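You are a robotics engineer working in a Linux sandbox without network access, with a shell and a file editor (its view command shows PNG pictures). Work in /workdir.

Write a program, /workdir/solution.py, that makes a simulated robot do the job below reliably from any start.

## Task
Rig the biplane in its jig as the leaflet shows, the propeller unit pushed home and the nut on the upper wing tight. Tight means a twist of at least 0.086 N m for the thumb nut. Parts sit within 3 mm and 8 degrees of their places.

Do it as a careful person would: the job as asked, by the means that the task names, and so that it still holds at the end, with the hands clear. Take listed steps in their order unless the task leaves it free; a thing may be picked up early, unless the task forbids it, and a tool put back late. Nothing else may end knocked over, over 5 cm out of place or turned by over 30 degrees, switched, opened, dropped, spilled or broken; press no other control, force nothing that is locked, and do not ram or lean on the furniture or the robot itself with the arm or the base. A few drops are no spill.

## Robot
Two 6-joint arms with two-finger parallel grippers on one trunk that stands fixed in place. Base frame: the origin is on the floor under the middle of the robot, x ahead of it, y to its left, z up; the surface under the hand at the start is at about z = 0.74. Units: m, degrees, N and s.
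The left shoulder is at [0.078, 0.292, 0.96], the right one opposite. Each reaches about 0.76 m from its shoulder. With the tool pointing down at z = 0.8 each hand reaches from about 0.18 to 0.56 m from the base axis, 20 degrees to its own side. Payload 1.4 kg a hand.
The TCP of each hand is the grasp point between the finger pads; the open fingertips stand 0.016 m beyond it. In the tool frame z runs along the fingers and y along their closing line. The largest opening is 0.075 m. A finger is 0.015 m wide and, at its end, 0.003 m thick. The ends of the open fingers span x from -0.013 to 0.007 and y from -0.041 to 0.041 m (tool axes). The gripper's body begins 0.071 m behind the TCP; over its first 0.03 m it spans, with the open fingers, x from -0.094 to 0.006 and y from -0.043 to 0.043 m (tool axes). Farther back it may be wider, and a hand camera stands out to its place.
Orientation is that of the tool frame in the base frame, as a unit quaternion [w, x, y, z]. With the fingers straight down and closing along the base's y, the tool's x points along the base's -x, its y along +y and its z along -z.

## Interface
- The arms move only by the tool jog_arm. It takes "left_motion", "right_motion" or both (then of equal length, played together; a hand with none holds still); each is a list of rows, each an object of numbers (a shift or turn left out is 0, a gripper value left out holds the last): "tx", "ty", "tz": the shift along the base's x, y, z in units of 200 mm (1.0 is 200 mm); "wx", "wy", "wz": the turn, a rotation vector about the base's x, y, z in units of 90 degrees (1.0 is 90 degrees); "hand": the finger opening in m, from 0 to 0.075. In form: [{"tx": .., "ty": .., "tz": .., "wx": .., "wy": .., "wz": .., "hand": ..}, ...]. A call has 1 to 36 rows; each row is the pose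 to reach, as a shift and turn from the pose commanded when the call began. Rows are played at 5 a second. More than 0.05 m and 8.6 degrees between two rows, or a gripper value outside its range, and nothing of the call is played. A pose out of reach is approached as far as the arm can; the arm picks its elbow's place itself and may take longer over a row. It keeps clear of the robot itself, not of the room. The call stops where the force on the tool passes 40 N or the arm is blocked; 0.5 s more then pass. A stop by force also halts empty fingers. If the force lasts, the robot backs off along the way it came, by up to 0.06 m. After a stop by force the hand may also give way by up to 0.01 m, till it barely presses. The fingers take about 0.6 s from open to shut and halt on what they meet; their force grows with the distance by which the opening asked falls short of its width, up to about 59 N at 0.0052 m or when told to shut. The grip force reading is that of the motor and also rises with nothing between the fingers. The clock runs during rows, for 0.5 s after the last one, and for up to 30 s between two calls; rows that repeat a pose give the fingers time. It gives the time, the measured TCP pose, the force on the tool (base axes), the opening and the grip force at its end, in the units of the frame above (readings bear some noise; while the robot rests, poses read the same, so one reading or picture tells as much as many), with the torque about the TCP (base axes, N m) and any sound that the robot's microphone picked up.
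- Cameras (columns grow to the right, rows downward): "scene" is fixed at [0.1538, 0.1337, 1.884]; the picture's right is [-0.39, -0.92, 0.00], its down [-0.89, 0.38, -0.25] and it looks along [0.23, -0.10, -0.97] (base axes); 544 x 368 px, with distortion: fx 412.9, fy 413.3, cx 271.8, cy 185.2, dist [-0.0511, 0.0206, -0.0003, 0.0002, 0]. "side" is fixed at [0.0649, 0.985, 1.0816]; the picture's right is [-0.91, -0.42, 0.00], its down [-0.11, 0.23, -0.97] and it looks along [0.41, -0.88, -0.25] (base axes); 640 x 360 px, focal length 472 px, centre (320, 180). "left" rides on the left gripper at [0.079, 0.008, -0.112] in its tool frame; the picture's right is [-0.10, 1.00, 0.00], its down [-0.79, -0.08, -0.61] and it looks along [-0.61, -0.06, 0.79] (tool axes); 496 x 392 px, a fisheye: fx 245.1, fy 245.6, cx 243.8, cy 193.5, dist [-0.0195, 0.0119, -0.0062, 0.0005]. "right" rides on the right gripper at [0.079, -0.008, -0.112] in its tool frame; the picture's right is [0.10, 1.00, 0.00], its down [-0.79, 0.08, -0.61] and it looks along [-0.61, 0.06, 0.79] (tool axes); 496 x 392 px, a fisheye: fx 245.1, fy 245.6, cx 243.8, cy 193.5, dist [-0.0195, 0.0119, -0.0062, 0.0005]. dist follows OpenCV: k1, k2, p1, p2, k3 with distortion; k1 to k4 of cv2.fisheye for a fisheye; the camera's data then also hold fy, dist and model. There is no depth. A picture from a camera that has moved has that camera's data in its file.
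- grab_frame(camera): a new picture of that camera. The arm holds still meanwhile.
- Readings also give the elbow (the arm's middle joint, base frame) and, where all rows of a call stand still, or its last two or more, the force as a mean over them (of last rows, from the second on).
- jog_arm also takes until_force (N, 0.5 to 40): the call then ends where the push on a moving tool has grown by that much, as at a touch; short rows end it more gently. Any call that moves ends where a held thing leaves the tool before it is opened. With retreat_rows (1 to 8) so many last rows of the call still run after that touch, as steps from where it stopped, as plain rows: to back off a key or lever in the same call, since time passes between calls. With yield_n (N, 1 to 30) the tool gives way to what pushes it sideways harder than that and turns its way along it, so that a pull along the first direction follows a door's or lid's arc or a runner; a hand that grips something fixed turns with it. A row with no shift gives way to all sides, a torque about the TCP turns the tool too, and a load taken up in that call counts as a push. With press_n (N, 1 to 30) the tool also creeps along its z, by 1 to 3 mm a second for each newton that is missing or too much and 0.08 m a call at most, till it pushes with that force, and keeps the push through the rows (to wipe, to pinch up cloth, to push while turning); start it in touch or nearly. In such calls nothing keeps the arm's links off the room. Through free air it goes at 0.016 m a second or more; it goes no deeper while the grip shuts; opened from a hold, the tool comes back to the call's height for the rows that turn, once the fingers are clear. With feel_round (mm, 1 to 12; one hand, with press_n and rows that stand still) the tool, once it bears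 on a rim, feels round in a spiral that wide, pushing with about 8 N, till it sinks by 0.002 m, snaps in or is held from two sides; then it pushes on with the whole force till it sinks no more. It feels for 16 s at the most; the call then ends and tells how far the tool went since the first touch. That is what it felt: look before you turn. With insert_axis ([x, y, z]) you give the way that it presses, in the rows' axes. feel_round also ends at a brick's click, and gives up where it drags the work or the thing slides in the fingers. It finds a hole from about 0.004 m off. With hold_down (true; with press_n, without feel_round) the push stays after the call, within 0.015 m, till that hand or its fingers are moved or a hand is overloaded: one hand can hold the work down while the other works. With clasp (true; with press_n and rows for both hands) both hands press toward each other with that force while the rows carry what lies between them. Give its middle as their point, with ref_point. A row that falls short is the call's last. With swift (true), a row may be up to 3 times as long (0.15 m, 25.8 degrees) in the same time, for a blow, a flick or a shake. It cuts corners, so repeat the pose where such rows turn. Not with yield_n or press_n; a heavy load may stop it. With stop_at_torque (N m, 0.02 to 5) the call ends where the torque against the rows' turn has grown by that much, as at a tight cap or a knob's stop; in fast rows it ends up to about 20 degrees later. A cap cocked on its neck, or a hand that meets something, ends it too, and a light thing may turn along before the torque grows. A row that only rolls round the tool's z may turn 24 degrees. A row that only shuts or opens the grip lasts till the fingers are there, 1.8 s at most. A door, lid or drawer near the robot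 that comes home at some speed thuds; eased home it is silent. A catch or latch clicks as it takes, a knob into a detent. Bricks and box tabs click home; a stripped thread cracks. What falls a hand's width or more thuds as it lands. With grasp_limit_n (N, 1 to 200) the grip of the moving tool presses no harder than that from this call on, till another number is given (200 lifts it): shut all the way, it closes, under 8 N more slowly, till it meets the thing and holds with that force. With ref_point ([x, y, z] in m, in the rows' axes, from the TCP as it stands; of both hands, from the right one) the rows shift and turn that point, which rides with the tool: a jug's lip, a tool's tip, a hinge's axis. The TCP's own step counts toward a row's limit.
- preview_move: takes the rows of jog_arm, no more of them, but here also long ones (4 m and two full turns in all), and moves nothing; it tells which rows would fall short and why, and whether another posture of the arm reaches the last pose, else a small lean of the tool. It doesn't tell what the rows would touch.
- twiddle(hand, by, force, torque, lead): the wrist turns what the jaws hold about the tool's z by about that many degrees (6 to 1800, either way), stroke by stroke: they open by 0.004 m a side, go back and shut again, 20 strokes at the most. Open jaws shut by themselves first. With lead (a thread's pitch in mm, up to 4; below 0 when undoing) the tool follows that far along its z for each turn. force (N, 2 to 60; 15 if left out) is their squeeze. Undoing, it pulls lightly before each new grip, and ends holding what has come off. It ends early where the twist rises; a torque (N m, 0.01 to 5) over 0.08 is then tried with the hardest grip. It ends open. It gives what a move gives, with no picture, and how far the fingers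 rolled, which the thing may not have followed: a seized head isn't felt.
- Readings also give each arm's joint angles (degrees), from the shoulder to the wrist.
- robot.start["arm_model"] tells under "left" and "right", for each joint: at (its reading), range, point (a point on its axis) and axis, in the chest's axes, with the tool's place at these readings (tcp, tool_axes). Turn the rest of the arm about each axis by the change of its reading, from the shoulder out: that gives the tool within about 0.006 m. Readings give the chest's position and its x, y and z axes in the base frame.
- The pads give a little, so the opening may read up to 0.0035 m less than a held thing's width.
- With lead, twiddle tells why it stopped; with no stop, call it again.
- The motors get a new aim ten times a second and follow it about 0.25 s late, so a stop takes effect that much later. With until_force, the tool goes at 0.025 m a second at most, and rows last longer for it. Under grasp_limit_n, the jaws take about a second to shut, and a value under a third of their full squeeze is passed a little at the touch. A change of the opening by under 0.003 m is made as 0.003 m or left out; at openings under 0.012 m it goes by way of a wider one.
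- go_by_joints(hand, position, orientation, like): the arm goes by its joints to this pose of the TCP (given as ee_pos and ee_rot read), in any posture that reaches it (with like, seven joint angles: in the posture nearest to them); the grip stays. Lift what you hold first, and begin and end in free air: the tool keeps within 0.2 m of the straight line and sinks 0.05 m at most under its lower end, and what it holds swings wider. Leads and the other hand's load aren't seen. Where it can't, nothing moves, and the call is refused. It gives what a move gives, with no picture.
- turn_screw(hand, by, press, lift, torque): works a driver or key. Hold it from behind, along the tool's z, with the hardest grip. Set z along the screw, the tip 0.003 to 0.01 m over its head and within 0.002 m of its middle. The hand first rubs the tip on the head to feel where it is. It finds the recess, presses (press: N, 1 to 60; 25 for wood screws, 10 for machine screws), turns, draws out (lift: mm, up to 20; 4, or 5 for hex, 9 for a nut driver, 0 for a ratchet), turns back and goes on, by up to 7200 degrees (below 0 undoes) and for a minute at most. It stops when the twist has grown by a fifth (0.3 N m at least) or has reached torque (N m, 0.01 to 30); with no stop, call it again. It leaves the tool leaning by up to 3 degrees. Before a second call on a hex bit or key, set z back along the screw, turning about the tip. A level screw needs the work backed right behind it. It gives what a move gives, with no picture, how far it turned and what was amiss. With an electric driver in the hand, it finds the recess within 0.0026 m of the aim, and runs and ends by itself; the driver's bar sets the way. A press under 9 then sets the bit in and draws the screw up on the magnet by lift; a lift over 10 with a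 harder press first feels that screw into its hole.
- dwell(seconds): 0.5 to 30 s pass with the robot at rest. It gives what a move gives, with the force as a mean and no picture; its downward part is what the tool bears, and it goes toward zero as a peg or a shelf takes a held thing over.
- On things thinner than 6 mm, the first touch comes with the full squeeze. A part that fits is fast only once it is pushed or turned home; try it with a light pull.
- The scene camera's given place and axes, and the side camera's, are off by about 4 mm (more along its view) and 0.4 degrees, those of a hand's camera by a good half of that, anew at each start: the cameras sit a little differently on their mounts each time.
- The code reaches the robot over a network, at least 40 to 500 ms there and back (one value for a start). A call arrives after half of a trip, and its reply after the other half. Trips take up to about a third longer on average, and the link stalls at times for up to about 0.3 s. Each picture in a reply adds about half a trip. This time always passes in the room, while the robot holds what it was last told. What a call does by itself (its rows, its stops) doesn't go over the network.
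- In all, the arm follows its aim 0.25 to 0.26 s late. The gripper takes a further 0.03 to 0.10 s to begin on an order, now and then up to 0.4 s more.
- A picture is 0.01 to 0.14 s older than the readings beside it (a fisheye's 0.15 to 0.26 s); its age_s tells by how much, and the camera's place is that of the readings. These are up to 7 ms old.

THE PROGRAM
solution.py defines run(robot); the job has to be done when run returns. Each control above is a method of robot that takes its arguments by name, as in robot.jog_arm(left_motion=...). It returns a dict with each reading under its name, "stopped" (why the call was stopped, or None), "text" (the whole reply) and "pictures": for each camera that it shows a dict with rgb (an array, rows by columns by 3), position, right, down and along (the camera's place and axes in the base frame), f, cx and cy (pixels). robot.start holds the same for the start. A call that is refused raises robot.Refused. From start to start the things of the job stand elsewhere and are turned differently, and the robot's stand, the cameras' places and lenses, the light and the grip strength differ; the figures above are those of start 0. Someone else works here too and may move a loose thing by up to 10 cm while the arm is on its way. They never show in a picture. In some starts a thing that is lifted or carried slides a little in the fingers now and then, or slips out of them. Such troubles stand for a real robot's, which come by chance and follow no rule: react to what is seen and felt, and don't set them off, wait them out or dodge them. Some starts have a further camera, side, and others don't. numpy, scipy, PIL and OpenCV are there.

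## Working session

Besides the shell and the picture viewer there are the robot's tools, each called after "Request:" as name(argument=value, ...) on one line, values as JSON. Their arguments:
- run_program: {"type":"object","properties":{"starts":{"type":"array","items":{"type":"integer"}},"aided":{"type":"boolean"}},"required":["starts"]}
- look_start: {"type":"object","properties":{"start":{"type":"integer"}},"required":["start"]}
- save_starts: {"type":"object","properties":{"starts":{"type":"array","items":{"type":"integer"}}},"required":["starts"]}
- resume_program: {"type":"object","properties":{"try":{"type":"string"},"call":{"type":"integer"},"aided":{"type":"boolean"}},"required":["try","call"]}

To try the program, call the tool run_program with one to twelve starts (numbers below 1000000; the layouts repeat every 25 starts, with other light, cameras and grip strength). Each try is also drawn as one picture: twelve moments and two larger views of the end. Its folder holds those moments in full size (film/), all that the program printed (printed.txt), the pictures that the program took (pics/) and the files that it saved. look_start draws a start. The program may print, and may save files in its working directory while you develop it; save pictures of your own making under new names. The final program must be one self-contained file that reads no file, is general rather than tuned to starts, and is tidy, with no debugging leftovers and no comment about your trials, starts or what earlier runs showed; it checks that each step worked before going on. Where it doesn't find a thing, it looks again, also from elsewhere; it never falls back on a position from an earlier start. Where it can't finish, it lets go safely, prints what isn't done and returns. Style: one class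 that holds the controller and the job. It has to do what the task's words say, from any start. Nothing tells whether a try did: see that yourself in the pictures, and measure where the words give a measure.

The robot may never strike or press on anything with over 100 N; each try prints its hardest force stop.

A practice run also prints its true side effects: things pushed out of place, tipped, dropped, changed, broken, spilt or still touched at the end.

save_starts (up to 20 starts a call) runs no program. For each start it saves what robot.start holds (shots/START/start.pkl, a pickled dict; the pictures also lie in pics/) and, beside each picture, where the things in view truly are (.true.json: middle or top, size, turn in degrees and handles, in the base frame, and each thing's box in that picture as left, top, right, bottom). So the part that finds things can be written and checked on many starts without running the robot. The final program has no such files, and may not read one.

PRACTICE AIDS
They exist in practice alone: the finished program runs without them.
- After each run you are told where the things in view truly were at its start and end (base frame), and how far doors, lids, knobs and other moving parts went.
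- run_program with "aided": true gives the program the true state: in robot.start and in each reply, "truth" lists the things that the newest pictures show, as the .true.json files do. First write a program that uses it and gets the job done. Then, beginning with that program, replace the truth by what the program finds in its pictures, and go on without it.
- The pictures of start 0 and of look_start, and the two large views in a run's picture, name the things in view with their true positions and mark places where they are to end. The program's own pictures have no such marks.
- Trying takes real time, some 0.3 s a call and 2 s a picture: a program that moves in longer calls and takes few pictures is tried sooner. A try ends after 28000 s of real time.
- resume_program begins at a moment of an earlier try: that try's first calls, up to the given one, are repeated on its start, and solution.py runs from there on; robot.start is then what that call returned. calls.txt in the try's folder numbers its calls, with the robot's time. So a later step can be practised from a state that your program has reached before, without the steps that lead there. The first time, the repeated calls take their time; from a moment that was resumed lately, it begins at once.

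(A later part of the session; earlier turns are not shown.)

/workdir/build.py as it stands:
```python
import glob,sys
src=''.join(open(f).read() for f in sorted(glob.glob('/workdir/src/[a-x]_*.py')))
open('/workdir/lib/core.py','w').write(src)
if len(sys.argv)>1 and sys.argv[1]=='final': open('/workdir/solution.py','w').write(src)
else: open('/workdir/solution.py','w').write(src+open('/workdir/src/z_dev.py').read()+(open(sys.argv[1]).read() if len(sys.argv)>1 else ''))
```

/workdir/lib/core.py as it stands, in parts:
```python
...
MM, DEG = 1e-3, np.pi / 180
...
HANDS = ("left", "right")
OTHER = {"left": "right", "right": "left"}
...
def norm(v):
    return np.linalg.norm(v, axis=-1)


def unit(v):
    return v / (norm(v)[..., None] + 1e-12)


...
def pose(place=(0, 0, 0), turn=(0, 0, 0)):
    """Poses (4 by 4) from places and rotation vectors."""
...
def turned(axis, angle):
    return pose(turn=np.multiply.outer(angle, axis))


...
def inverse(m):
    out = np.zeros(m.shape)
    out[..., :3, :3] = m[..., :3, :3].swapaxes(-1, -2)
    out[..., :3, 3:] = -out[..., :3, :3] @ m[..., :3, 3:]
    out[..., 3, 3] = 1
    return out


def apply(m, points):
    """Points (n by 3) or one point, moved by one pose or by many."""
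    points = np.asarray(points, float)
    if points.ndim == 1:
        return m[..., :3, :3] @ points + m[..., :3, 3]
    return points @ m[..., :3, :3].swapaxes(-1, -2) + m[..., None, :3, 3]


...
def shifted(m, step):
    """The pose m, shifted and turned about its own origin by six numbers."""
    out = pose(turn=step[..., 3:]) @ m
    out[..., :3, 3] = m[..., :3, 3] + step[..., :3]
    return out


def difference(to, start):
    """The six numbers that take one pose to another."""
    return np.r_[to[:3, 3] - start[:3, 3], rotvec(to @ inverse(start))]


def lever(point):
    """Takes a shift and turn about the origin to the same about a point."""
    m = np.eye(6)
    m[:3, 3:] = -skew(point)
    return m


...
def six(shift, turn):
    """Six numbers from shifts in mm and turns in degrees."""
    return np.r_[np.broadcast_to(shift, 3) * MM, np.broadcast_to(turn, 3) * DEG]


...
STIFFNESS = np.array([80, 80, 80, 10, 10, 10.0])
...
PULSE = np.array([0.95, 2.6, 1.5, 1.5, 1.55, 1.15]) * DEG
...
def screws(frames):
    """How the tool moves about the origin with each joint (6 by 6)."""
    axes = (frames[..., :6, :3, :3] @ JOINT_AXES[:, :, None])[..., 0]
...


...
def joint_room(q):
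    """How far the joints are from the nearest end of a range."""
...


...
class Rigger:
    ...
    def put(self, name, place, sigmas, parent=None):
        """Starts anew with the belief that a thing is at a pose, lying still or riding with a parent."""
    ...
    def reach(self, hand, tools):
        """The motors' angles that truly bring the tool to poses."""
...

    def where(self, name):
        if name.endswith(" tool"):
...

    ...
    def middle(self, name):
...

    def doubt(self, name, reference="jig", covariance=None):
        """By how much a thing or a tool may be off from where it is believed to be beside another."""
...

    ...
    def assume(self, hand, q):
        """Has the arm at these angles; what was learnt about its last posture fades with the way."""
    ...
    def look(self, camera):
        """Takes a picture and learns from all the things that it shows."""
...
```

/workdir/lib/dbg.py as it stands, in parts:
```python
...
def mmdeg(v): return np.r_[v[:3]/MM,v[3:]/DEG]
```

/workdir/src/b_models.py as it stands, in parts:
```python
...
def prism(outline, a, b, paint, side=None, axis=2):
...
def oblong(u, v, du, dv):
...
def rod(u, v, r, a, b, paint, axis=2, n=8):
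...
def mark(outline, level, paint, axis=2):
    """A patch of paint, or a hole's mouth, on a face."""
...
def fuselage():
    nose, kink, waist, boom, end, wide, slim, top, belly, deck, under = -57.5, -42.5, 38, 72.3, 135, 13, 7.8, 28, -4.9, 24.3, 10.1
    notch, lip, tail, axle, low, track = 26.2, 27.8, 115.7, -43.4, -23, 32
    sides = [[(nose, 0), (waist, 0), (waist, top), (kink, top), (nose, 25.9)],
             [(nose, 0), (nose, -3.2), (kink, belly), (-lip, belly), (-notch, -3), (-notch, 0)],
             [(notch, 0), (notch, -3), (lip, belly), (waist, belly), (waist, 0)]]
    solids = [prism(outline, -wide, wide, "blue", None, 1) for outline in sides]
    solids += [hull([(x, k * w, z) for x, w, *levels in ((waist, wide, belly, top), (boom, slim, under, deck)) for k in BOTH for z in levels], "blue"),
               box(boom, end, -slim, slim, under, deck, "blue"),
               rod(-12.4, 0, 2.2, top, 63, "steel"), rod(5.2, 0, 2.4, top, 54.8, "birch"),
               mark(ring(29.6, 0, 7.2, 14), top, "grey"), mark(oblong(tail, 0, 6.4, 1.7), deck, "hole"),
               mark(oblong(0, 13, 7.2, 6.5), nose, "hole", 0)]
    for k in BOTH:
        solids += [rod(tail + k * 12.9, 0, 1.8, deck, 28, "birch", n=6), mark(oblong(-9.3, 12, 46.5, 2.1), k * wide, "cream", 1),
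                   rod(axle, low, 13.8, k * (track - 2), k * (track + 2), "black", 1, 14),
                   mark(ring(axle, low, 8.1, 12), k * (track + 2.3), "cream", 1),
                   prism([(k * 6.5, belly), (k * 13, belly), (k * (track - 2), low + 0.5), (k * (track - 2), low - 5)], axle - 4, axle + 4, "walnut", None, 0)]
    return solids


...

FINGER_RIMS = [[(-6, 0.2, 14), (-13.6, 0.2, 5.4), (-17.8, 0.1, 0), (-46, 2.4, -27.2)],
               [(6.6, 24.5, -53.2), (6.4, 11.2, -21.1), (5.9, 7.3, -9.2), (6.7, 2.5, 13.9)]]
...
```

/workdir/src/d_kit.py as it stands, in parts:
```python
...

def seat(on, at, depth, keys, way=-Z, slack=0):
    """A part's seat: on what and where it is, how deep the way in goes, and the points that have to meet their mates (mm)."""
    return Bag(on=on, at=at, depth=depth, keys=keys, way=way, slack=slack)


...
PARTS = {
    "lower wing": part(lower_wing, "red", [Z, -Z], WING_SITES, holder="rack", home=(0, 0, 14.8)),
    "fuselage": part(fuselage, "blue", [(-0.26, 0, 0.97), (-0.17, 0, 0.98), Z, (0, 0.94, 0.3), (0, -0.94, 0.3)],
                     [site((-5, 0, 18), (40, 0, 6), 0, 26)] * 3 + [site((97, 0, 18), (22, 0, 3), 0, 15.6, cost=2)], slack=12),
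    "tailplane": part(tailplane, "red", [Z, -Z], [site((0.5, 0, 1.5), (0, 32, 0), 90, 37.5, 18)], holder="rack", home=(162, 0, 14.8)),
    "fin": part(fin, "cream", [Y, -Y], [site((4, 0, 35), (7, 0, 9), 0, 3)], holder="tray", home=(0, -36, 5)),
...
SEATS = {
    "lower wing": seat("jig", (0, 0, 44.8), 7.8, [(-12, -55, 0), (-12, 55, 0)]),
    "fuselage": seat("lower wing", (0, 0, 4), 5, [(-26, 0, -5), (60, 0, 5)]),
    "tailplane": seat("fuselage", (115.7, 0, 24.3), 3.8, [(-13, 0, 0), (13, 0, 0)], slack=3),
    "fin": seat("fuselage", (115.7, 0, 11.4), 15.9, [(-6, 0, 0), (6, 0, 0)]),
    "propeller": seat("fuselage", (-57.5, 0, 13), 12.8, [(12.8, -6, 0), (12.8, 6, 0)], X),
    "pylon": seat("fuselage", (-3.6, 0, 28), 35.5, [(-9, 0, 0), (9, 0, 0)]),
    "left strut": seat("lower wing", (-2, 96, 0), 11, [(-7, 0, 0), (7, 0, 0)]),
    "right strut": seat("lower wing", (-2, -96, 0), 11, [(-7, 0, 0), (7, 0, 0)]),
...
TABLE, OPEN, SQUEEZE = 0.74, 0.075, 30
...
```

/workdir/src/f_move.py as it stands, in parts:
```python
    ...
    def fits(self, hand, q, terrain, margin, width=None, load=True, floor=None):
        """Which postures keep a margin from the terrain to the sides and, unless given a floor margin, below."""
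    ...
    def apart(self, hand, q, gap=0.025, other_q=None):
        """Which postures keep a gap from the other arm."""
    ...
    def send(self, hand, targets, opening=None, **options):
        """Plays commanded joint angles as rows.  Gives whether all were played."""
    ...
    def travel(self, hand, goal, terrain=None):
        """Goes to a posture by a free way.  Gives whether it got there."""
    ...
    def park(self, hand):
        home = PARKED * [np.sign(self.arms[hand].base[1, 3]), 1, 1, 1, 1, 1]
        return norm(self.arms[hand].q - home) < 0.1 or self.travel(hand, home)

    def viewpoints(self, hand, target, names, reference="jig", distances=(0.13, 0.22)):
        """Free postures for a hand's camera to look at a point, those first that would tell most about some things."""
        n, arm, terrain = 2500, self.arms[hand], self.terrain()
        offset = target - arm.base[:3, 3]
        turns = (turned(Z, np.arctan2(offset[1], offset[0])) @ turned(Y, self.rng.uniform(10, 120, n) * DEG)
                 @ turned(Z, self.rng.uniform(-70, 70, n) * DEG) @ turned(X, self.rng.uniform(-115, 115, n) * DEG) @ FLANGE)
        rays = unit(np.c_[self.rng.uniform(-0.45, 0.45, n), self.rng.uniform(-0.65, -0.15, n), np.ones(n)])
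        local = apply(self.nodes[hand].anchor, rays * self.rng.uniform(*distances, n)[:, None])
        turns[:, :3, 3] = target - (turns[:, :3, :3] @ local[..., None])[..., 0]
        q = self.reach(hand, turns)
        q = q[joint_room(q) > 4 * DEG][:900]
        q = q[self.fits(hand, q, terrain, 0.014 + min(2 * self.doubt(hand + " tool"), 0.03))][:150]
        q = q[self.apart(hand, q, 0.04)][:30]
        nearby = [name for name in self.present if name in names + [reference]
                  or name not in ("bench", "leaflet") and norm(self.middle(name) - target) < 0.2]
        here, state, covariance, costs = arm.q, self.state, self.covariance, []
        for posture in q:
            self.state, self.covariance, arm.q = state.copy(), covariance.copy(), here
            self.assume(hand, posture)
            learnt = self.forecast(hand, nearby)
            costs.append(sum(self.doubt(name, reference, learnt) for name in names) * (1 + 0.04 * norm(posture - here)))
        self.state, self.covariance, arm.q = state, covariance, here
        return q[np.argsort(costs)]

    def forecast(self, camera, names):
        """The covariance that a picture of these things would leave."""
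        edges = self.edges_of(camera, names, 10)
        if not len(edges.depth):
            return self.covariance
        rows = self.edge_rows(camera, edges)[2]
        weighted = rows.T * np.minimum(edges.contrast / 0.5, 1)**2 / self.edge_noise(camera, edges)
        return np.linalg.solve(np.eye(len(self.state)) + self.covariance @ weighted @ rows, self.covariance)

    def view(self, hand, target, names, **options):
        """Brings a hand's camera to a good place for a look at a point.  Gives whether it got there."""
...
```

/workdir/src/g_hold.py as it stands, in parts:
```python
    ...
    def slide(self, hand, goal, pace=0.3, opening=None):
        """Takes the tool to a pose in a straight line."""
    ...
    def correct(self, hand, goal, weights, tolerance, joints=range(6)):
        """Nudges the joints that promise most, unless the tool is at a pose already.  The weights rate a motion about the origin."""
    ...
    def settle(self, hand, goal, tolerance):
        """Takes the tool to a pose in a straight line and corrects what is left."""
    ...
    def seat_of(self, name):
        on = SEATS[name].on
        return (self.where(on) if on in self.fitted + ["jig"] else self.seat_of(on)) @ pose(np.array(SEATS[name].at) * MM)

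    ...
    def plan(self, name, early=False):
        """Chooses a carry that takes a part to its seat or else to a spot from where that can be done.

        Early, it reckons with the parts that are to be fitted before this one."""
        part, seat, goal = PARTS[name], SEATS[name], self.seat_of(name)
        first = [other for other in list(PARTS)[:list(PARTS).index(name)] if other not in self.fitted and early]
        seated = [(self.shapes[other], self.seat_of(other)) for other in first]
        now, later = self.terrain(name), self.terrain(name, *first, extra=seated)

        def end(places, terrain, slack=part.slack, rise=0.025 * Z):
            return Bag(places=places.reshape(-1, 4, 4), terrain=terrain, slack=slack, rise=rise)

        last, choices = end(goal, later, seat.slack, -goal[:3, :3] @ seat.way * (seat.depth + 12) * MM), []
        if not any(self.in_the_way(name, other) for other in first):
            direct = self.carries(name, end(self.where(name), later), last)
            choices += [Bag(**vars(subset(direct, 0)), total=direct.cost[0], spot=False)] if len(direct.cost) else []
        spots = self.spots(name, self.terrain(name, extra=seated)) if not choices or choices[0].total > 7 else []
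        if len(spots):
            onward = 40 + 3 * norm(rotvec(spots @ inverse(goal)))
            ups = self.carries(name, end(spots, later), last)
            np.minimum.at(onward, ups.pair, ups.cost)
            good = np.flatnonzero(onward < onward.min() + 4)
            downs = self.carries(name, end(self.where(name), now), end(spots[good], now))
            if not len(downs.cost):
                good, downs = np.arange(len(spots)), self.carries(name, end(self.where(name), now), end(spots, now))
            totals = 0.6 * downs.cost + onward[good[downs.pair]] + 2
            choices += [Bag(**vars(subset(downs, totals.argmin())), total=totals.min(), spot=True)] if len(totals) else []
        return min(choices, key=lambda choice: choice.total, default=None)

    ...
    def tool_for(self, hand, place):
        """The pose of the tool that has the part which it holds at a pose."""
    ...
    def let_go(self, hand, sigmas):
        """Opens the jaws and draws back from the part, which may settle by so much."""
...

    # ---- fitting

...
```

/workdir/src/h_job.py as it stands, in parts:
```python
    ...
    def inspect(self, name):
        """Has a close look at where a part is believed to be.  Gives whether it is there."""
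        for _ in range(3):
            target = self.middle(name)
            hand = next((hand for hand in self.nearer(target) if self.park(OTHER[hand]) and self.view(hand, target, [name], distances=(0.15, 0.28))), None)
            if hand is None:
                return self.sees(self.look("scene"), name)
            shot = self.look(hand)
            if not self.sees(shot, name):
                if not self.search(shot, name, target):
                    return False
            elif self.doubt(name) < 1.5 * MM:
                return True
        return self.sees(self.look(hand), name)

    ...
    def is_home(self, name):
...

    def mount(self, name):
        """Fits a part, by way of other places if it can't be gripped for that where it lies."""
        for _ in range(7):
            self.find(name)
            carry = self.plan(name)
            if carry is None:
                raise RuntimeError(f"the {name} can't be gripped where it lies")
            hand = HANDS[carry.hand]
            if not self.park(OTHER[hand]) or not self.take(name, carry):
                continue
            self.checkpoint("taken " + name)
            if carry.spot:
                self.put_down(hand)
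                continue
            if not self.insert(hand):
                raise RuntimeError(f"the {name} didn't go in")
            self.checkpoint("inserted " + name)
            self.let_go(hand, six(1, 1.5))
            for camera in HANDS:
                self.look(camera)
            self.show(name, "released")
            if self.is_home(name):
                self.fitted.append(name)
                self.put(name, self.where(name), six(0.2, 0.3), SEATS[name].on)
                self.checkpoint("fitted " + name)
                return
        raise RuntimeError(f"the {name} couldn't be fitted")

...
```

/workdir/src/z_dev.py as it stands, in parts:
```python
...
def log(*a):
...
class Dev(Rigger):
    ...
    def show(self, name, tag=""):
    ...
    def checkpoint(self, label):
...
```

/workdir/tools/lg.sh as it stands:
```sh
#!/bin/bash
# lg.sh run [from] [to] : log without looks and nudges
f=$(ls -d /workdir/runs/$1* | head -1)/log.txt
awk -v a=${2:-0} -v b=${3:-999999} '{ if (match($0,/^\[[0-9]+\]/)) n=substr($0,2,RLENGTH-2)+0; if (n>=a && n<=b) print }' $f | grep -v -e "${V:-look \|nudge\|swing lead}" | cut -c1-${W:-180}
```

View /workdir/v/c.png

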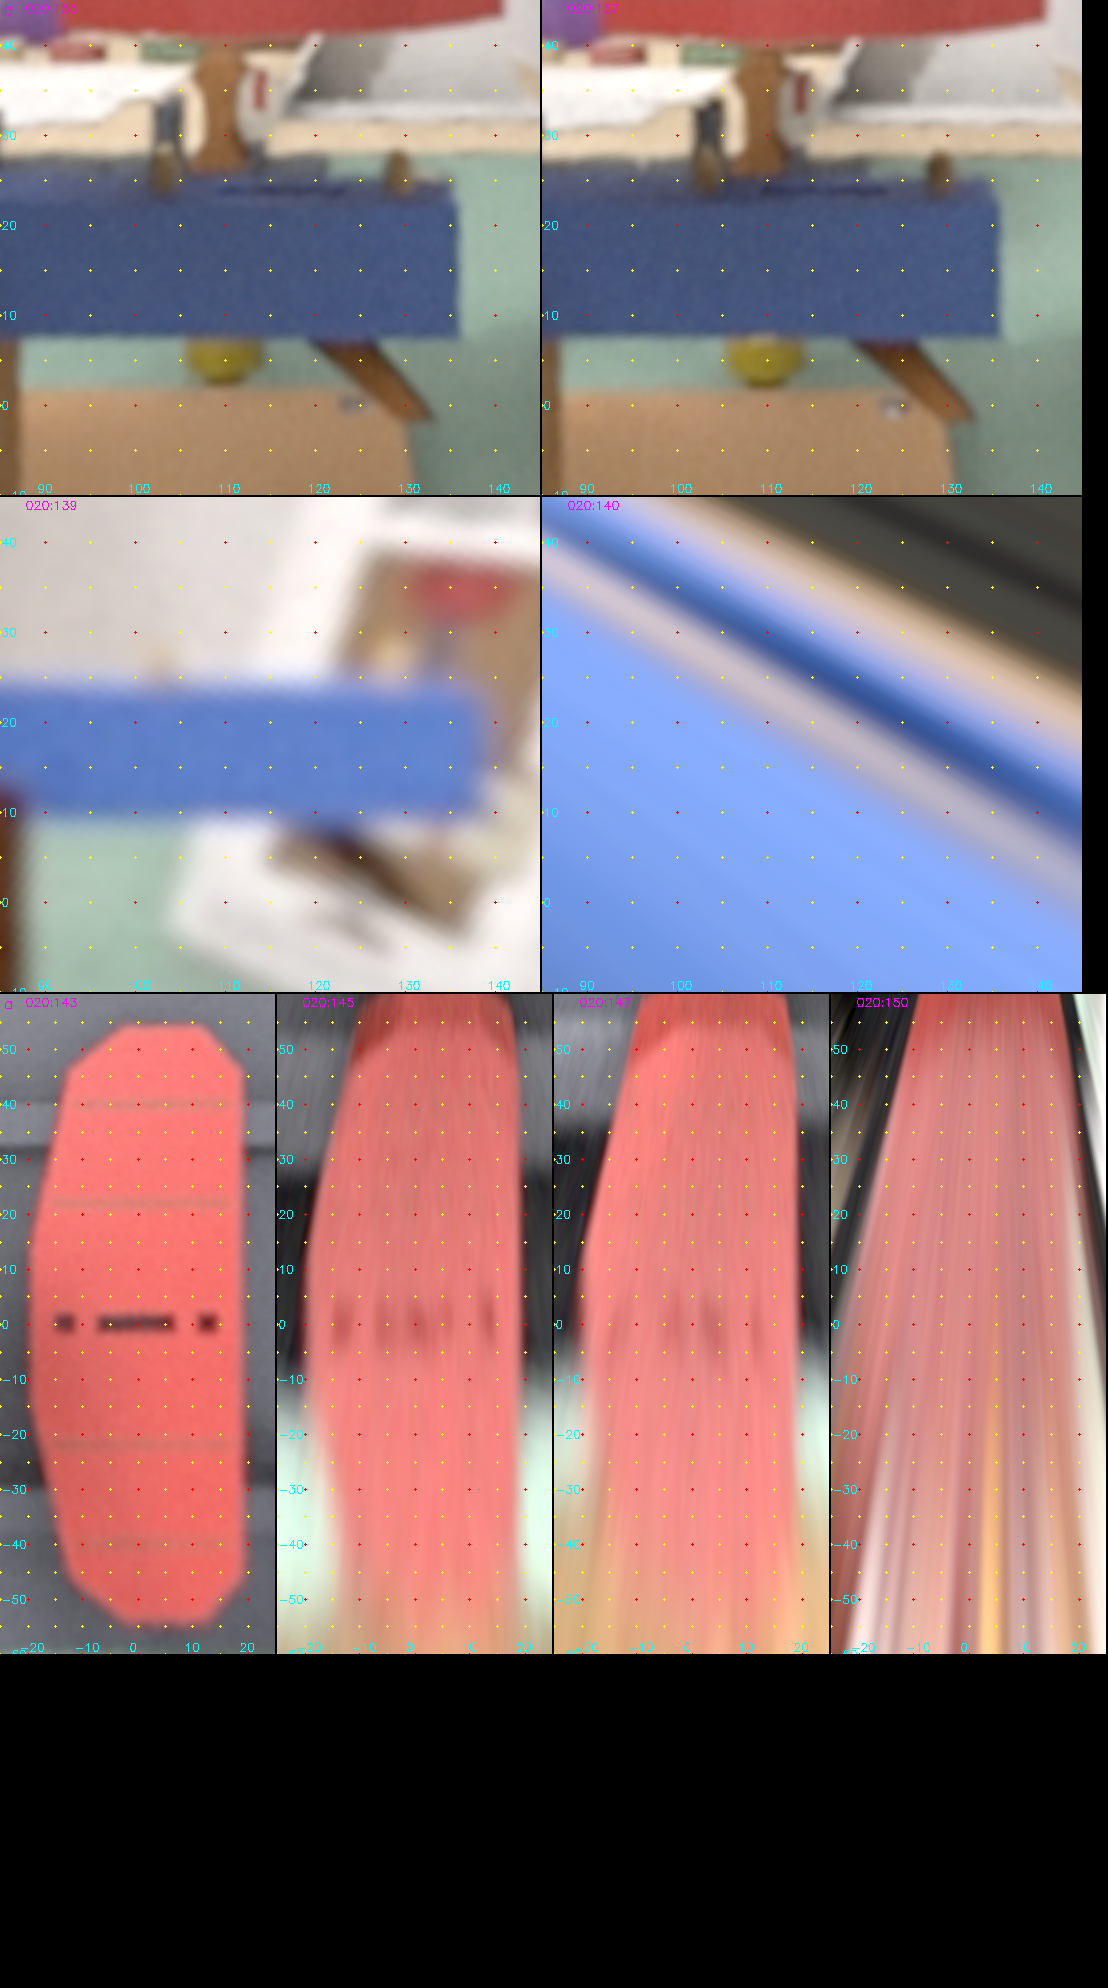

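```bash
cd /workdir && python3 - <<'E'
p='/workdir/src/b_models.py'
s=open(p).read()
s=s.replace('''               mark(oblong(0, 13, 7.2, 6.5), nose, "hole", 0)]''','''               mark(oblong(0, 13, 7.2, 6.5), nose, "hole", 0),
               prism([(116.5, under), (123.5, under), (132.7, -1.2), (128.5, -1.2)], -1.5, 1.5, "walnut", None, 1)]''')
s=s.replace("rod(tail + k * 12.9, 0, 1.8, deck, 28,","rod(tail + k * 13, 0, 1.5, deck, 28.2,")
open(p,'w').write(s)

p='/workdir/src/f_move.py'
s=open(p).read()
a=s.index('        nearby = [name for name in self.present if name in names + [reference]'); b=s.index('    def forecast(')
s=s[:a]+'''        return q[np.argsort(self.doubts_from(hand, q, target, names, reference) * (1 + 0.04 * norm(q - arm.q)))]

    def doubts_from(self, hand, postures, target, names, reference):
        """The doubt about some things near a point that would be left after a look from each posture."""
        nearby = [name for name in self.present if name in names + [reference]
                  or name not in ("bench", "leaflet") and norm(self.middle(name) - target) < 0.2]
        arm, doubts = self.arms[hand], []
        here, state, covariance = arm.q, self.state, self.covariance
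        for posture in postures:
            self.state, self.covariance, arm.q = state.copy(), covariance.copy(), here
            self.assume(hand, posture)
            learnt = self.forecast(hand, nearby)
            doubts.append(sum(self.doubt(name, reference, learnt) for name in names))
        self.state, self.covariance, arm.q = state, covariance, here
        return np.array(doubts)

'''+s[b:]
open(p,'w').write(s)

p='/workdir/src/d_kit.py'
s=open(p).read()
s=s.replace('''def seat(on, at, depth, keys, way=-Z, slack=0):
    """A part's seat: on what and where it is, how deep the way in goes, and the points that have to meet their mates (mm)."""
    return Bag(on=on, at=at, depth=depth, keys=keys, way=way, slack=slack)''','''def seat(on, at, depth, keys, way=-Z, slack=0, tips=False):
    """A part's seat: on what and where it is, how deep the way in goes, the points that have to meet their mates (mm),
    the tilt that it bears, and whether a push there tips the plane."""
    return Bag(on=on, at=np.array(at) * MM, depth=depth * MM, keys=np.array(keys) * MM, way=way, slack=slack, tips=tips)''')
s=s.replace("(13, 0, 0)], slack=3)","(13, 0, 0)], slack=3, tips=True)").replace("[(-6, 0, 0), (6, 0, 0)])","[(-6, 0, 0), (6, 0, 0)], tips=True)").replace("(12.8, 6, 0)], X)","(12.8, 6, 0)], X, tips=True)").replace("[(-7, 0, 0), (7, 0, 0)])","[(-7, 0, 0), (7, 0, 0)], tips=True)")
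open(p,'w').write(s)

p='/workdir/src/g_hold.py'
s=open(p).read()
s=s.replace("pose(np.array(SEATS[name].at) * MM)","pose(SEATS[name].at)").replace("(seat.depth + 12) * MM), []","(seat.depth + 0.012)), []")
a=s.index('    # ---- fitting')
s=s[:a]+'''    # ---- pushing

    def levers(self, hand, point, way):
        """How far a point that rides with a hand goes some way with each joint."""
        return way @ (lever(point) @ screws(self.frames(hand)))[:3]

    def relax(self, hand):
        self.send(hand, [self.arms[hand].q + self.arms[hand].bias])

    def swing(self, hand, point, drop, force):
        """Lowers a point by the shoulder alone till it has sunk so far or is met with a force."""
        arm = self.arms[hand]
        start, levers, lead = arm.q, self.levers(hand, point, -Z), arm.band[1]
        while levers @ (arm.q - start) < drop and start[1] + lead - arm.q[1] < arm.band[1] + 0.8 * DEG + force * levers[1] / STIFFNESS[1]:
            if not self.send(hand, [start + arm.bias + np.eye(6)[1] * (lead + step * DEG) for step in (0.1, 0.2, 0.3, 0.3)]):
                break
            lead += 0.3 * DEG
            log("  swing lead %.2f" % (lead / DEG), (arm.q - start) / DEG, "sunk %.2f" % (levers @ (arm.q - start) / MM))

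    def push(self, hand, point, force, shake=0):
        """Pushes at a point with a force, while the turret and the wrist tremble if asked to, and keeps pushing."""
        arm, levers = self.arms[hand], self.levers(hand, point, unit(force))
        goal = arm.q + arm.bias + norm(force) * levers / STIFFNESS + np.eye(6)[1] * arm.band * np.clip(levers / 0.2, -1, 1)
        beats = np.sign(np.sin(np.outer(np.arange(24) + 0.5, [np.pi, 0, 0, np.pi / 2, np.pi, np.pi / 3])))
        trembles = shake * beats * PULSE * np.minimum(np.linspace(0.8, 2.5, 24), 1.3)[:, None]
        self.send(hand, list(np.linspace(arm.command, goal, 5)[1:]) + list(goal + trembles)[:24 * (shake > 0)] + [goal])

    def hold_down(self, hand, name):
        """Presses the fuselage into the jig with shut fingers, from where their camera sees a part meet its seat."""
        n, arm, other, terrain = 6000, self.arms[hand], OTHER[hand], self.terrain()
        spots = np.c_[self.rng.uniform(18, 42, n), np.zeros(n), np.full(n, 28)] * MM
        leans = np.c_[self.rng.uniform(-55, 55, (n, 2)), np.zeros(n)] * DEG
        tools = pose(turn=leans) @ turned(Z, self.rng.uniform(-np.pi, np.pi, n)) @ turned(Y, np.pi)
        corners = apply(tools, FINGERTIP)
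        shares = np.exp(-corners[..., 2:] / (1.5 * MM))
        tips = (corners * shares).sum(1) / shares.sum(1)
        tools[:, :3, 3] = spots - np.c_[tips[:, :2], corners[..., 2].min(1)]
        places = self.where("fuselage") @ tools
        q, above, high = (self.reach(hand, pose(lift * Z) @ places) for lift in (0, 0.004, 0.022))
        k = np.flatnonzero((np.minimum(joint_room(q), joint_room(high)) > 7 * DEG) & (norm(leans) < 58 * DEG))
        k = k[self.fits(hand, above[k], terrain, 4 * MM, 0, floor=2 * MM)][:300]
        arm.opening = 0
        for postures, other_q in ((q, None), (high, None), (q, self.reach(other, self.aim(other, 0)))):
            k = k[self.apart(hand, postures[k], 0.018, other_q)]
        k, points = k[:40], apply(self.where("fuselage"), spots)
        wrists = [norm((lever(points[i]) @ screws(self.frames(hand, q[i])))[2, 3:]) for i in k]
        costs = self.doubts_from(hand, q[k], self.mouth(name), [name], SEATS[name].on) * (1 + np.array(wrists) / 0.2)
        log("hold_down", len(k), np.sort(costs)[:3] / MM)
        best = next((i for i in k[np.argsort(costs)][:4] if self.travel(hand, high[i])), None)
        if best is None:
            return False
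        self.look(hand)
        self.settle(hand, pose(0.004 * Z) @ self.where("fuselage") @ tools[best], 1.5 * MM)
        self.swing(hand, points[best], 0.009, 1)
        self.push(hand, points[best], -4 * Z)
        log("held down at", spots[best] / MM, "lean", leans[best] / DEG, mmdeg(difference(self.where(hand + " tool"), self.where("fuselage") @ tools[best])))
        return True

    def lift_off(self, hand):
        self.relax(hand)
        self.slide(hand, pose(0.025 * Z) @ self.where(hand + " tool"))

    # ---- fitting

    def aim(self, hand, lift):
        """The pose of the tool that has the part which it holds so far before its seat."""
        arm = self.arms[hand]
        return self.tool_for(hand, self.seat_of(arm.load) @ pose(-lift * SEATS[arm.load].way) @ arm.grip.end)

    def mouth(self, name):
        seat = SEATS[name]
        return apply(self.seat_of(name), seat.keys.mean(0) - seat.depth * seat.way)

    def gaps(self, name):
        """How far each of a part's key points is from its place, in the seat's axes."""
        return apply(inverse(self.seat_of(name)) @ self.where(name), SEATS[name].keys) - SEATS[name].keys

    def height(self, name):
        return -self.gaps(name).mean(0) @ SEATS[name].way

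    def is_within(self, name, height):
        """Whether a part is in line with its seat and at most so far short of it."""
        gaps, way = self.gaps(name), SEATS[name].way
        return norm(np.cross(gaps, way)).max() < 2 * MM and -1.5 * MM < self.height(name) < height

    def look_twice(self):
        return [self.look(hand) for hand in HANDS]

    def line_up(self, hand, tolerance):
        """Nudges a part, under both cameras, to where the shoulder's swing alone takes it into its seat's mouth."""
        name = self.arms[hand].load
        seat = SEATS[name]
        for attempt in range(24):
            self.look_twice()
            frames = self.frames(hand)
            way, keys = self.seat_of(name)[:3, :3] @ seat.way, apply(self.where(name), seat.keys)
            moves, swing = np.array([lever(key)[:3] for key in keys]), screws(frames)[:, 1]
            sink = way @ moves.mean(0)
            swing = swing / (sink @ swing)
            aside = np.vstack((np.eye(3) - np.outer(way, way)) @ moves) / np.sqrt(len(keys))
            weights = np.vstack([aside, 0.012 * np.eye(6)[3:]]) @ (np.eye(6) - np.outer(swing, sink))
            goal, hover = self.aim(hand, seat.depth), self.height(name) - seat.depth
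            self.show(name, "miss %.2f" % (norm(weights @ lever(-frames[6, :3, 3]) @ difference(goal, frames[6])) / MM))
            if not 1 * MM < hover < 6 * MM:
                self.slide(hand, shifted(goal, lever(goal[:3, 3]) @ swing * -3 * MM))
            elif self.correct(hand, goal, weights, tolerance * (1 + attempt / 12), (0, 2, 3, 4, 5)):
                return True
        return False

    def watch(self, hand, name):
        """Brings a hand's camera to where it sees a part meet its seat."""
        self.arms[hand].opening = OPEN
        return any(self.view(hand, self.mouth(name), [name], reference=SEATS[name].on, distances=(far, far + 0.1)) for far in (0.12, 0.22, 0.32))

    def work_in(self, hand, force):
        """Shakes the part in a hand while pushing it toward its seat."""
        name = self.arms[hand].load
        self.push(hand, apply(self.where(name), SEATS[name].keys.mean(0)), force * self.seat_of(name)[:3, :3] @ SEATS[name].way, 1)
        self.relax(hand)
        self.look_twice()
        self.show(name, "shaken")

    def insert(self, hand):
        """Takes the part in a hand into its seat.  Gives whether it got there."""
        name = self.arms[hand].load
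        seat = SEATS[name]
        inside = seat.depth - 2 * MM
        for attempt in range(6):
            if attempt:
                self.slide(hand, self.aim(hand, seat.depth + 0.007))
            if not self.line_up(hand, 0.35 * MM):
                return False
            self.swing(hand, self.mouth(name), self.height(name) - inside + 0.5 * MM, 1)
            self.relax(hand)
            self.look_twice()
            self.show(name, "swung")
            if not self.is_within(name, inside):
                self.work_in(hand, 1.5)
            if self.is_within(name, inside):
                break
        else:
            return False
        for force in (0, 2, 3, 4):
            if self.is_within(name, 0.8 * MM):
                break
            if force:
                self.work_in(hand, force)
            self.slide(hand, self.aim(hand, -0.5 * MM))
            self.look_twice()
            self.show(name, "lowered")
        return self.is_within(name, 0.8 * MM)
'''
open(p,'w').write(s)

p='/workdir/src/b_models.py'
s=open(p).read()
s=s.replace("FINGER_RIMS =","FINGERTIP = np.array([(x, y, 16) for x in (-6, 7) for y in (-3, 3)]) * MM\nFINGER_RIMS =")
open(p,'w').write(s)

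p='/workdir/src/h_job.py'
s=open(p).read()
a=s.index('            if not self.insert(hand):'); b=s.index('        raise RuntimeError(f"the {name} couldn\'t be fitted")')
s=s[:a]+'''            if self.fit_in(hand):
                return
'''+s[b:]
s=s.replace('''    def mount(self, name):''','''    def fit_in(self, hand):
        """Takes the part in a hand to its seat, with the other hand's help, and lets go.  Gives whether it is home."""
        name, other = self.arms[hand].load, OTHER[hand]
        seat = SEATS[name]
        if not self.travel(hand, self.reach(hand, self.aim(hand, seat.depth + 0.012))):
            raise RuntimeError(f"there is no way to the seat of the {name}")
        self.look(hand)
        holding = seat.tips and self.hold_down(other, name)
        if not holding:
            self.watch(other, name)
        self.checkpoint("ready " + name)
        if not self.insert(hand):
            raise RuntimeError(f"the {name} didn't go in")
        self.checkpoint("inserted " + name)
        self.let_go(hand, six(1, 1.5))
        if holding:
            self.lift_off(other)
        self.look_twice()
        self.show(name, "released")
        if not self.is_home(name):
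            raise RuntimeError(f"the {name} isn't home")
        self.fitted.append(name)
        self.put(name, self.where(name), six(0.2, 0.3), seat.on)
        self.checkpoint("fitted " + name)
        return True

    def mount(self, name):''')
s=s.replace('''            self.checkpoint("taken " + name)''','''            self.checkpoint("taken " + name)''')
s=s.replace('''        for _ in range(3):
            target = self.middle(name)
            hand = next(''','''        for _ in range(3):
            target = self.middle(name)
            hand = next(''')
open(p,'w').write(s)
p='/workdir/src/f_move.py'
s=open(p).read()
s=s.replace('''        return norm(self.arms[hand].q - home) < 0.1 or self.travel(hand, home)''','''        self.arms[hand].opening = self.arms[hand].opening if self.arms[hand].load else OPEN
        return norm(self.arms[hand].q - home) < 0.1 or self.travel(hand, home)''') if False else s
open(p,'w').write(s)
E
cat > /tmp/x1.py <<'E'


class Trial(Dev):
    def trial(self, resumed):
        for hand in HANDS:
            if self.arms[hand].load:
                self.fit_in(hand)
        for name in PARTS:
            if name not in self.fitted:
                self.mount(name)
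            if name == "fin":
                break
E
echo "020_start9 153" > resume.txt; python3 build.py /tmp/x1.py
```

```text
(no output)
```

Request:
resume_program(try="020_start9", call=153)

```text
start 9: the program ran to its end; ended at 509 s after 109 calls; force stops 0; side effects: biplane body is still touched; biplane fin is still touched; picture: runs/021_start9/film.png
truly, at the start (base frame, m): lower wing middle [0.395, 0.27, 0.76], turned -90.0 degrees; upper wing middle [0.477, 0.27, 0.757], turned -90.0 degrees; tailplane middle [0.557, 0.27, 0.756], turned -90.0 degrees; fuselage middle [0.547, 0.071, 0.775], turned -98.0 degrees; wing strut middle [0.537, -0.364, 0.775], turned -90.0 degrees; wing strut middle [0.537, -0.4, 0.775], turned -90.0 degrees; wing pylon middle [0.615, -0.305, 0.751], turned -146.0 degrees; tail fin middle [0.542, -0.436, 0.77], turned -90.0 degrees; propeller unit middle [0.411, -0.4, 0.771], turned -90.0 degrees; thumb nut middle [0.56, -0.174, 0.746], turned 9.0 degrees; mailing box lid flap middle [0.3, -0.581, 0.741], turned to 0.0 degrees (shut 90.0, open 0.0); mailing box left lid wing middle [0.191, -0.671, 0.741], turned to 0.0 degrees (shut 90.0, open 0.0); mailing box lid middle [0.3, -0.673, 0.741], turned to 0.0 degrees (shut 90.0, open 0.0); mailing box right lid wing middle [0.409, -0.671, 0.741], turned to 0.0 degrees (shut 90.0, open 0.0); mailing box left back ear middle [0.181, -0.771, 0.741], turned to 0.0 degrees (shut 90.0, open 0.0); mailing box back wall middle [0.3, -0.77, 0.741], turned to -0.0 degrees (shut 90.0, open 0.0)
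truly, at the end (base frame, m): lower wing middle [0.465, -0.035, 0.79], turned -90.0 degrees; upper wing middle [0.477, 0.27, 0.757], turned -90.0 degrees; tailplane middle [0.577, -0.032, 0.802], turned -83.0 degrees; fuselage middle [0.504, -0.046, 0.828], turned -84.0 degrees; wing strut middle [0.537, -0.364, 0.775], turned -90.0 degrees; wing strut middle [0.537, -0.4, 0.775], turned -90.0 degrees; wing pylon middle [0.615, -0.305, 0.751], turned -146.0 degrees; tail fin middle [0.587, -0.033, 0.813], turned -81.0 degrees; propeller unit middle [0.411, -0.4, 0.771], turned -90.0 degrees; thumb nut middle [0.56, -0.174, 0.746], turned 9.0 degrees; biplane leaflet middle [0.722, -0.015, 0.885], turned -90.0 degrees; pendant lamp rocker middle [0.784, 0.237, 1.193], turned to 7.0 degrees (shut -7.0, open 7.0); ceiling lamp rocker middle [0.784, 0.264, 1.193], turned to 7.0 degrees (shut -7.0, open 7.0)
truly, parts that move: mailing box lid flap turns from 90 (shut) to 0 (open) degrees: 0 at the start, 0 to 0 on the way, 0 at the end; mailing box left lid wing turns from 90 (shut) to 0 (open) degrees: 0 at the start, 0 to 0 on the way, 0 at the end; mailing box lid turns from 90 (shut) to 0 (open) degrees: 0 at the start, 0 to 0 on the way, 0 at the end; mailing box right lid wing turns from 90 (shut) to 0 (open) degrees: 0 at the start, 0 to 0 on the way, 0 at the end; mailing box left back ear turns from 90 (shut) to 0 (open) degrees: 0 at the start, 0 to 0 on the way, 0 at the end; mailing box back wall turns from 90 (shut) to 0 (open) degrees: -0 at the start, -0 to -0 on the way, -0 at the end; pendant lamp rocker turns from -7 (shut) to 7 (open) degrees: 7 at the start, 7 to 7 on the way, 7 at the end; ceiling lamp rocker turns from -7 (shut) to 7 (open) degrees: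 7 at the start, 7 to 7 on the way, 7 at the end
Traceback (most recent call last):
  File "solution.py", line 1998, in run
    r.work() if not hasattr(r, "trial") else r.trial(resumed)
                                             ~~~~~~~^^^^^^^^^
  File "solution.py", line 2012, in trial
    self.mount(name)
    ~~~~~~~~~~^^^^^^
  File "solution.py", line 1831, in mount
    if self.fit_in(hand):
       ~~~~~~~~~~~^^^^^^
  File "solution.py", line 1803, in fit_in
    raise RuntimeError(f"the {name} didn't go in")
RuntimeError: the fin didn't go in
```

```bash
cd /workdir && V='look \|nudge' tools/lg.sh 021 | head -100
```

```text
[155] refit tailplane 0.07 -> 0.45 [ 0.62 -0.34 -0.97 -1.47  0.17 -1.03]
[155] hold_down 4 [2.56 2.75 2.91]
[158] settle right True [ 0.79  0.6  -0.33  0.11 -0.05 -0.08] in 1
[159]   swing lead 1.67 [ 0.01  0.18 -0.03  0.09 -0.04 -0.04] sunk 1.71
[160]   swing lead 1.97 [ 0.04  0.55 -0.04  0.09 -0.   -0.03] sunk 4.79
[161]   swing lead 2.27 [ 0.01  0.75 -0.03  0.11 -0.04  0.01] sunk 6.70
[162]   swing lead 2.57 [ 0.04  0.77 -0.03  0.08 -0.01 -0.05] sunk 6.75
[163]   swing lead 2.87 [-0.01  0.92 -0.02 -0.32  0.19 -0.02] sunk 6.80
[164]   swing lead 3.17 [ 0.04  1.08 -0.1  -0.51  0.4  -0.1 ] sunk 7.01
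[165]   swing lead 3.47 [ 0.07  1.2  -0.11 -0.7   0.59 -0.03] sunk 7.18
[166]   swing lead 3.77 [ 0.06  1.37 -0.11 -1.13  0.8  -0.06] sunk 7.28
[167]   swing lead 4.07 [ 0.03  1.45 -0.11 -1.29  0.99 -0.1 ] sunk 7.33
[168] held down at [37.45  0.   28.  ] lean [ 41.64 -32.92   0.  ] [-3.07  1.35 -4.08  0.37  0.39  0.92]
[168] MARK ready tailplane clock 353.6
[170]     miss 4.89 gaps [-2.15  0.68 17.3  -2.17 -0.18 17.53] rot [-3.35 -0.44 -1.91] doubt 1.25
[173]     miss 1.91 gaps [-0.05  1.72  6.3  -0.05  1.73  6.49] rot [-2.05 -0.43  0.02] doubt 1.25
[176]     miss 1.62 gaps [-1.38  0.34  5.84 -1.38  0.16  5.93] rot [-2.72 -0.2  -0.41] doubt 1.26
[179]     miss 0.39 gaps [ 0.36 -0.27  6.24  0.36 -0.61  6.66] rot [-2.8  -0.91 -0.77] doubt 1.26
[180]   swing lead 1.87 [ 0.04  0.06  0.27 -0.21 -0.03 -0.08] sunk 1.87
[181]   swing lead 2.17 [ 0.01  0.1   0.28 -0.23 -0.01 -0.1 ] sunk 2.31
[182]   swing lead 2.47 [-0.05  0.21  0.49 -0.3  -0.01 -0.02] sunk 4.62
[183]   swing lead 2.77 [-0.07  0.3   0.4  -0.3  -0.02 -0.1 ] sunk 4.93
[184]   swing lead 3.07 [-0.02  0.82  0.2  -0.6  -0.13 -0.  ] sunk 8.41
[187]     swung gaps [ 0.49 -0.02  0.12  0.48 -0.37  0.49] rot [-2.74 -0.78 -0.78] doubt 1.02
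[187] MARK inserted tailplane clock 370.0
[193] refit nut 0.33 -> 0.50 [ 1.15 -0.29  1.32  0.22  0.44  1.13]
[193]     released gaps [ 0.66 -0.3  -0.43  0.66 -0.4  -0.45] rot [ 0.19  0.06 -0.24] doubt 1.14
[193] MARK fitted tailplane clock 377.4
[198] plan fin right  0.6 lean 34 36 at [ 3.77  0.   36.14] 3.0s
[201] settle right True [-0.6  -0.08 -1.33  0.03  0.22  0.13] in 1
[202] refit nut 0.15 -> 0.41 [ 0.25  0.31  1.36 -0.64 -0.05  0.04]
[208] settle right False [ 0.77 -0.34 -1.38  0.19 -0.26 -0.08] in 6
[212] take fin True width 2.4 force 28.7 off plan [ 1.21 -0.2  -1.01 -0.22 -1.23  0.43]
[212] MARK taken fin clock 421.7
[214] hold_down 0 []
[215] MARK ready fin clock 434.4
[217]     miss 7.61 gaps [-4.15  2.98 34.07 -4.15  3.37 34.  ] rot [0.42 0.3  1.84] doubt 0.85
[220]     miss 1.30 gaps [-0.76  0.11 18.19 -0.76  0.1  18.18] rot [-0.29  0.05 -0.09] doubt 0.67
[223]     miss 0.66 gaps [-0.03  0.03 18.39 -0.03  0.07 18.44] rot [-0.5  -0.25  0.2 ] doubt 0.61
[226]     miss 0.18 gaps [ 0.53  0.4  18.5   0.53  0.28 18.62] rot [-0.25 -0.53 -0.59] doubt 0.58
[227]   swing lead 1.99 [ 0.04  0.15 -0.12  0.1  -0.07 -0.09] sunk 0.89
[228]   swing lead 2.29 [ 0.04  0.54 -0.3   0.18 -0.06 -0.07] sunk 3.98
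[229]   swing lead 2.59 [ 0.04  0.4   0.21 -0.08 -0.08 -0.07] sunk 5.19
[232]     swung gaps [ 0.28  0.2  14.17  0.28  0.07 14.25] rot [-0.41 -0.38 -0.62] doubt 0.55
[236]     shaken gaps [ 0.54 -0.41  7.52  0.54 -0.45  7.51] rot [-0.83  0.05 -0.22] doubt 0.51
[239]     lowered gaps [0.44 0.44 4.3  0.44 0.41 4.35] rot [-0.38 -0.24 -0.1 ] doubt 0.49
[242] refit fuselage 0.26 -> 0.74 [-0.65  0.15  5.68  0.68  5.23 -0.8 ]
[243]     shaken gaps [ 1.95 -0.1   2.2   1.9   0.03  3.28] rot [-0.76 -5.2   0.59] doubt 0.51
[245] refit fuselage 0.07 -> 0.52 [  1.98 -11.17   9.8    5.96   5.99   8.36]
[246]     lowered gaps [10.98 -7.78 -8.2  10.59 -9.95 -6.07] rot [ -3.37  -9.94 -10.73] doubt 2.36
[249] refit tailplane 0.32 -> 0.44 [-1.29 -1.29  1.37 -5.16  1.46 -7.57]
[250]     shaken gaps [13.61 -6.65 -9.3  13.19 -8.74 -6.94] rot [ -2.16 -11.22 -10.32] doubt 1.78
[251] STOP jog_arm clock: 488.5 | left_ee_pos: [0.5649, 0.0752, 0.8617] | left_ee_rot: [-0.091, -0.534, 0.765, -0.349] | left_wrist_force: [-1.3, 0.8, 0.8] | left_torque: [-0.02, -
[253] refit fuselage 0.10 -> 0.68 [ 1.42 -5.19 17.25  2.75 12.87  2.27]
[254]     lowered gaps [13.77 -1.23 -0.57 13.05 -1.47  3.51] rot [ -1.35 -19.91  -1.42] doubt 1.80
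[257] refit tailplane 0.32 -> 0.70 [ 0.43 -0.64  0.23 -0.01 -1.61  4.75]
[258]     shaken gaps [ 12.57  -4.53 -17.1   11.98  -4.82 -13.39] rot [ -0.54 -18.01  -1.51] doubt 1.89
[259] STOP jog_arm clock: 506.8 | left_ee_pos: [0.5651, 0.075, 0.8622] | left_ee_rot: [-0.091, -0.534, 0.764, -0.35] | left_wrist_force: [-0.8, -0.1, 0.2] | left_torque: [-0.03, -0
[261] refit fuselage 0.20 -> 0.72 [-0.55 -1.76  9.47  5.56  6.18 -1.2 ]
[262] refit tailplane 0.02 -> 0.68 [-1.14  0.36 -3.81  4.6  -3.91  1.21]
[262] refit fuselage 0.17 -> 0.44 [-0.32  1.73 -4.01 -1.12  0.54 -1.73]
[262] refit nut 0.14 -> 0.60 [-4.8   2.83 -4.02 -0.27  1.73 -1.81]
[262]     lowered gaps [15.59  1.47 -0.73 14.65  2.37  3.81] rot [ -0.62 -22.31   4.29] doubt 0.83
[262] Traceback (most recent call last):
  File "solution.py", line 1998, in run
    r.work() if not hasattr(r, "trial") else r.trial(resumed)
                                             ~~~~~~~^^^^^^^^^
  File "solution.py", line 2012, in trial
    self.mount(name)
    ~~~~~~~~~~^^^^^^
  File "solution.py", line 1831, in mount
    if self.fit_in(hand):
       ~~~~~~~~~~~^^^^^^
  File "solution.py", line 1803, in fit_in
    raise RuntimeError(f"the {name} didn't go in")
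RuntimeError: the fin didn't go in

[262] MARK end clock 507.6
```

```bash
cd /workdir && python3 tools/sn.py 021 3 1.0 '216:fin:40' '217:fin:40' '198:fin:40' '238:fin:40' '239:fin:40' '212:fin:40'
```

```text
(no output)
```

View /workdir/v/a.png

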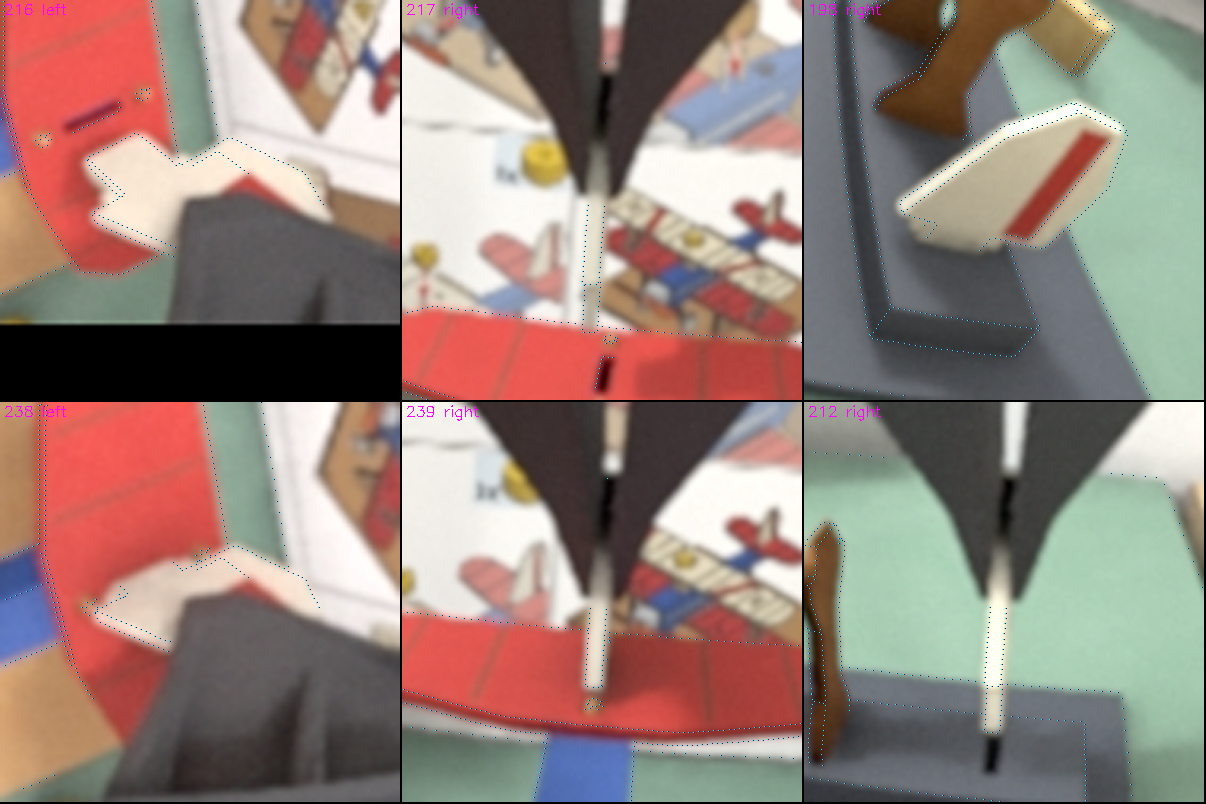

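```bash
cd /workdir && python3 tools/ortho.py fin 1 1.5 -20 27 -5 56 4 6.5 021:216 021:219+222+225 021:198@-1.5 021:238 && cp v/a.png v/b.png && python3 tools/ortho.py right_strut 1 -1.5 -20 20 -5 66 4 6.5 021:198 021:200 021:202 && python3 tools/mont.py v/c.png 1 1 v/b.png v/a.png
```

```text
(no output)
```

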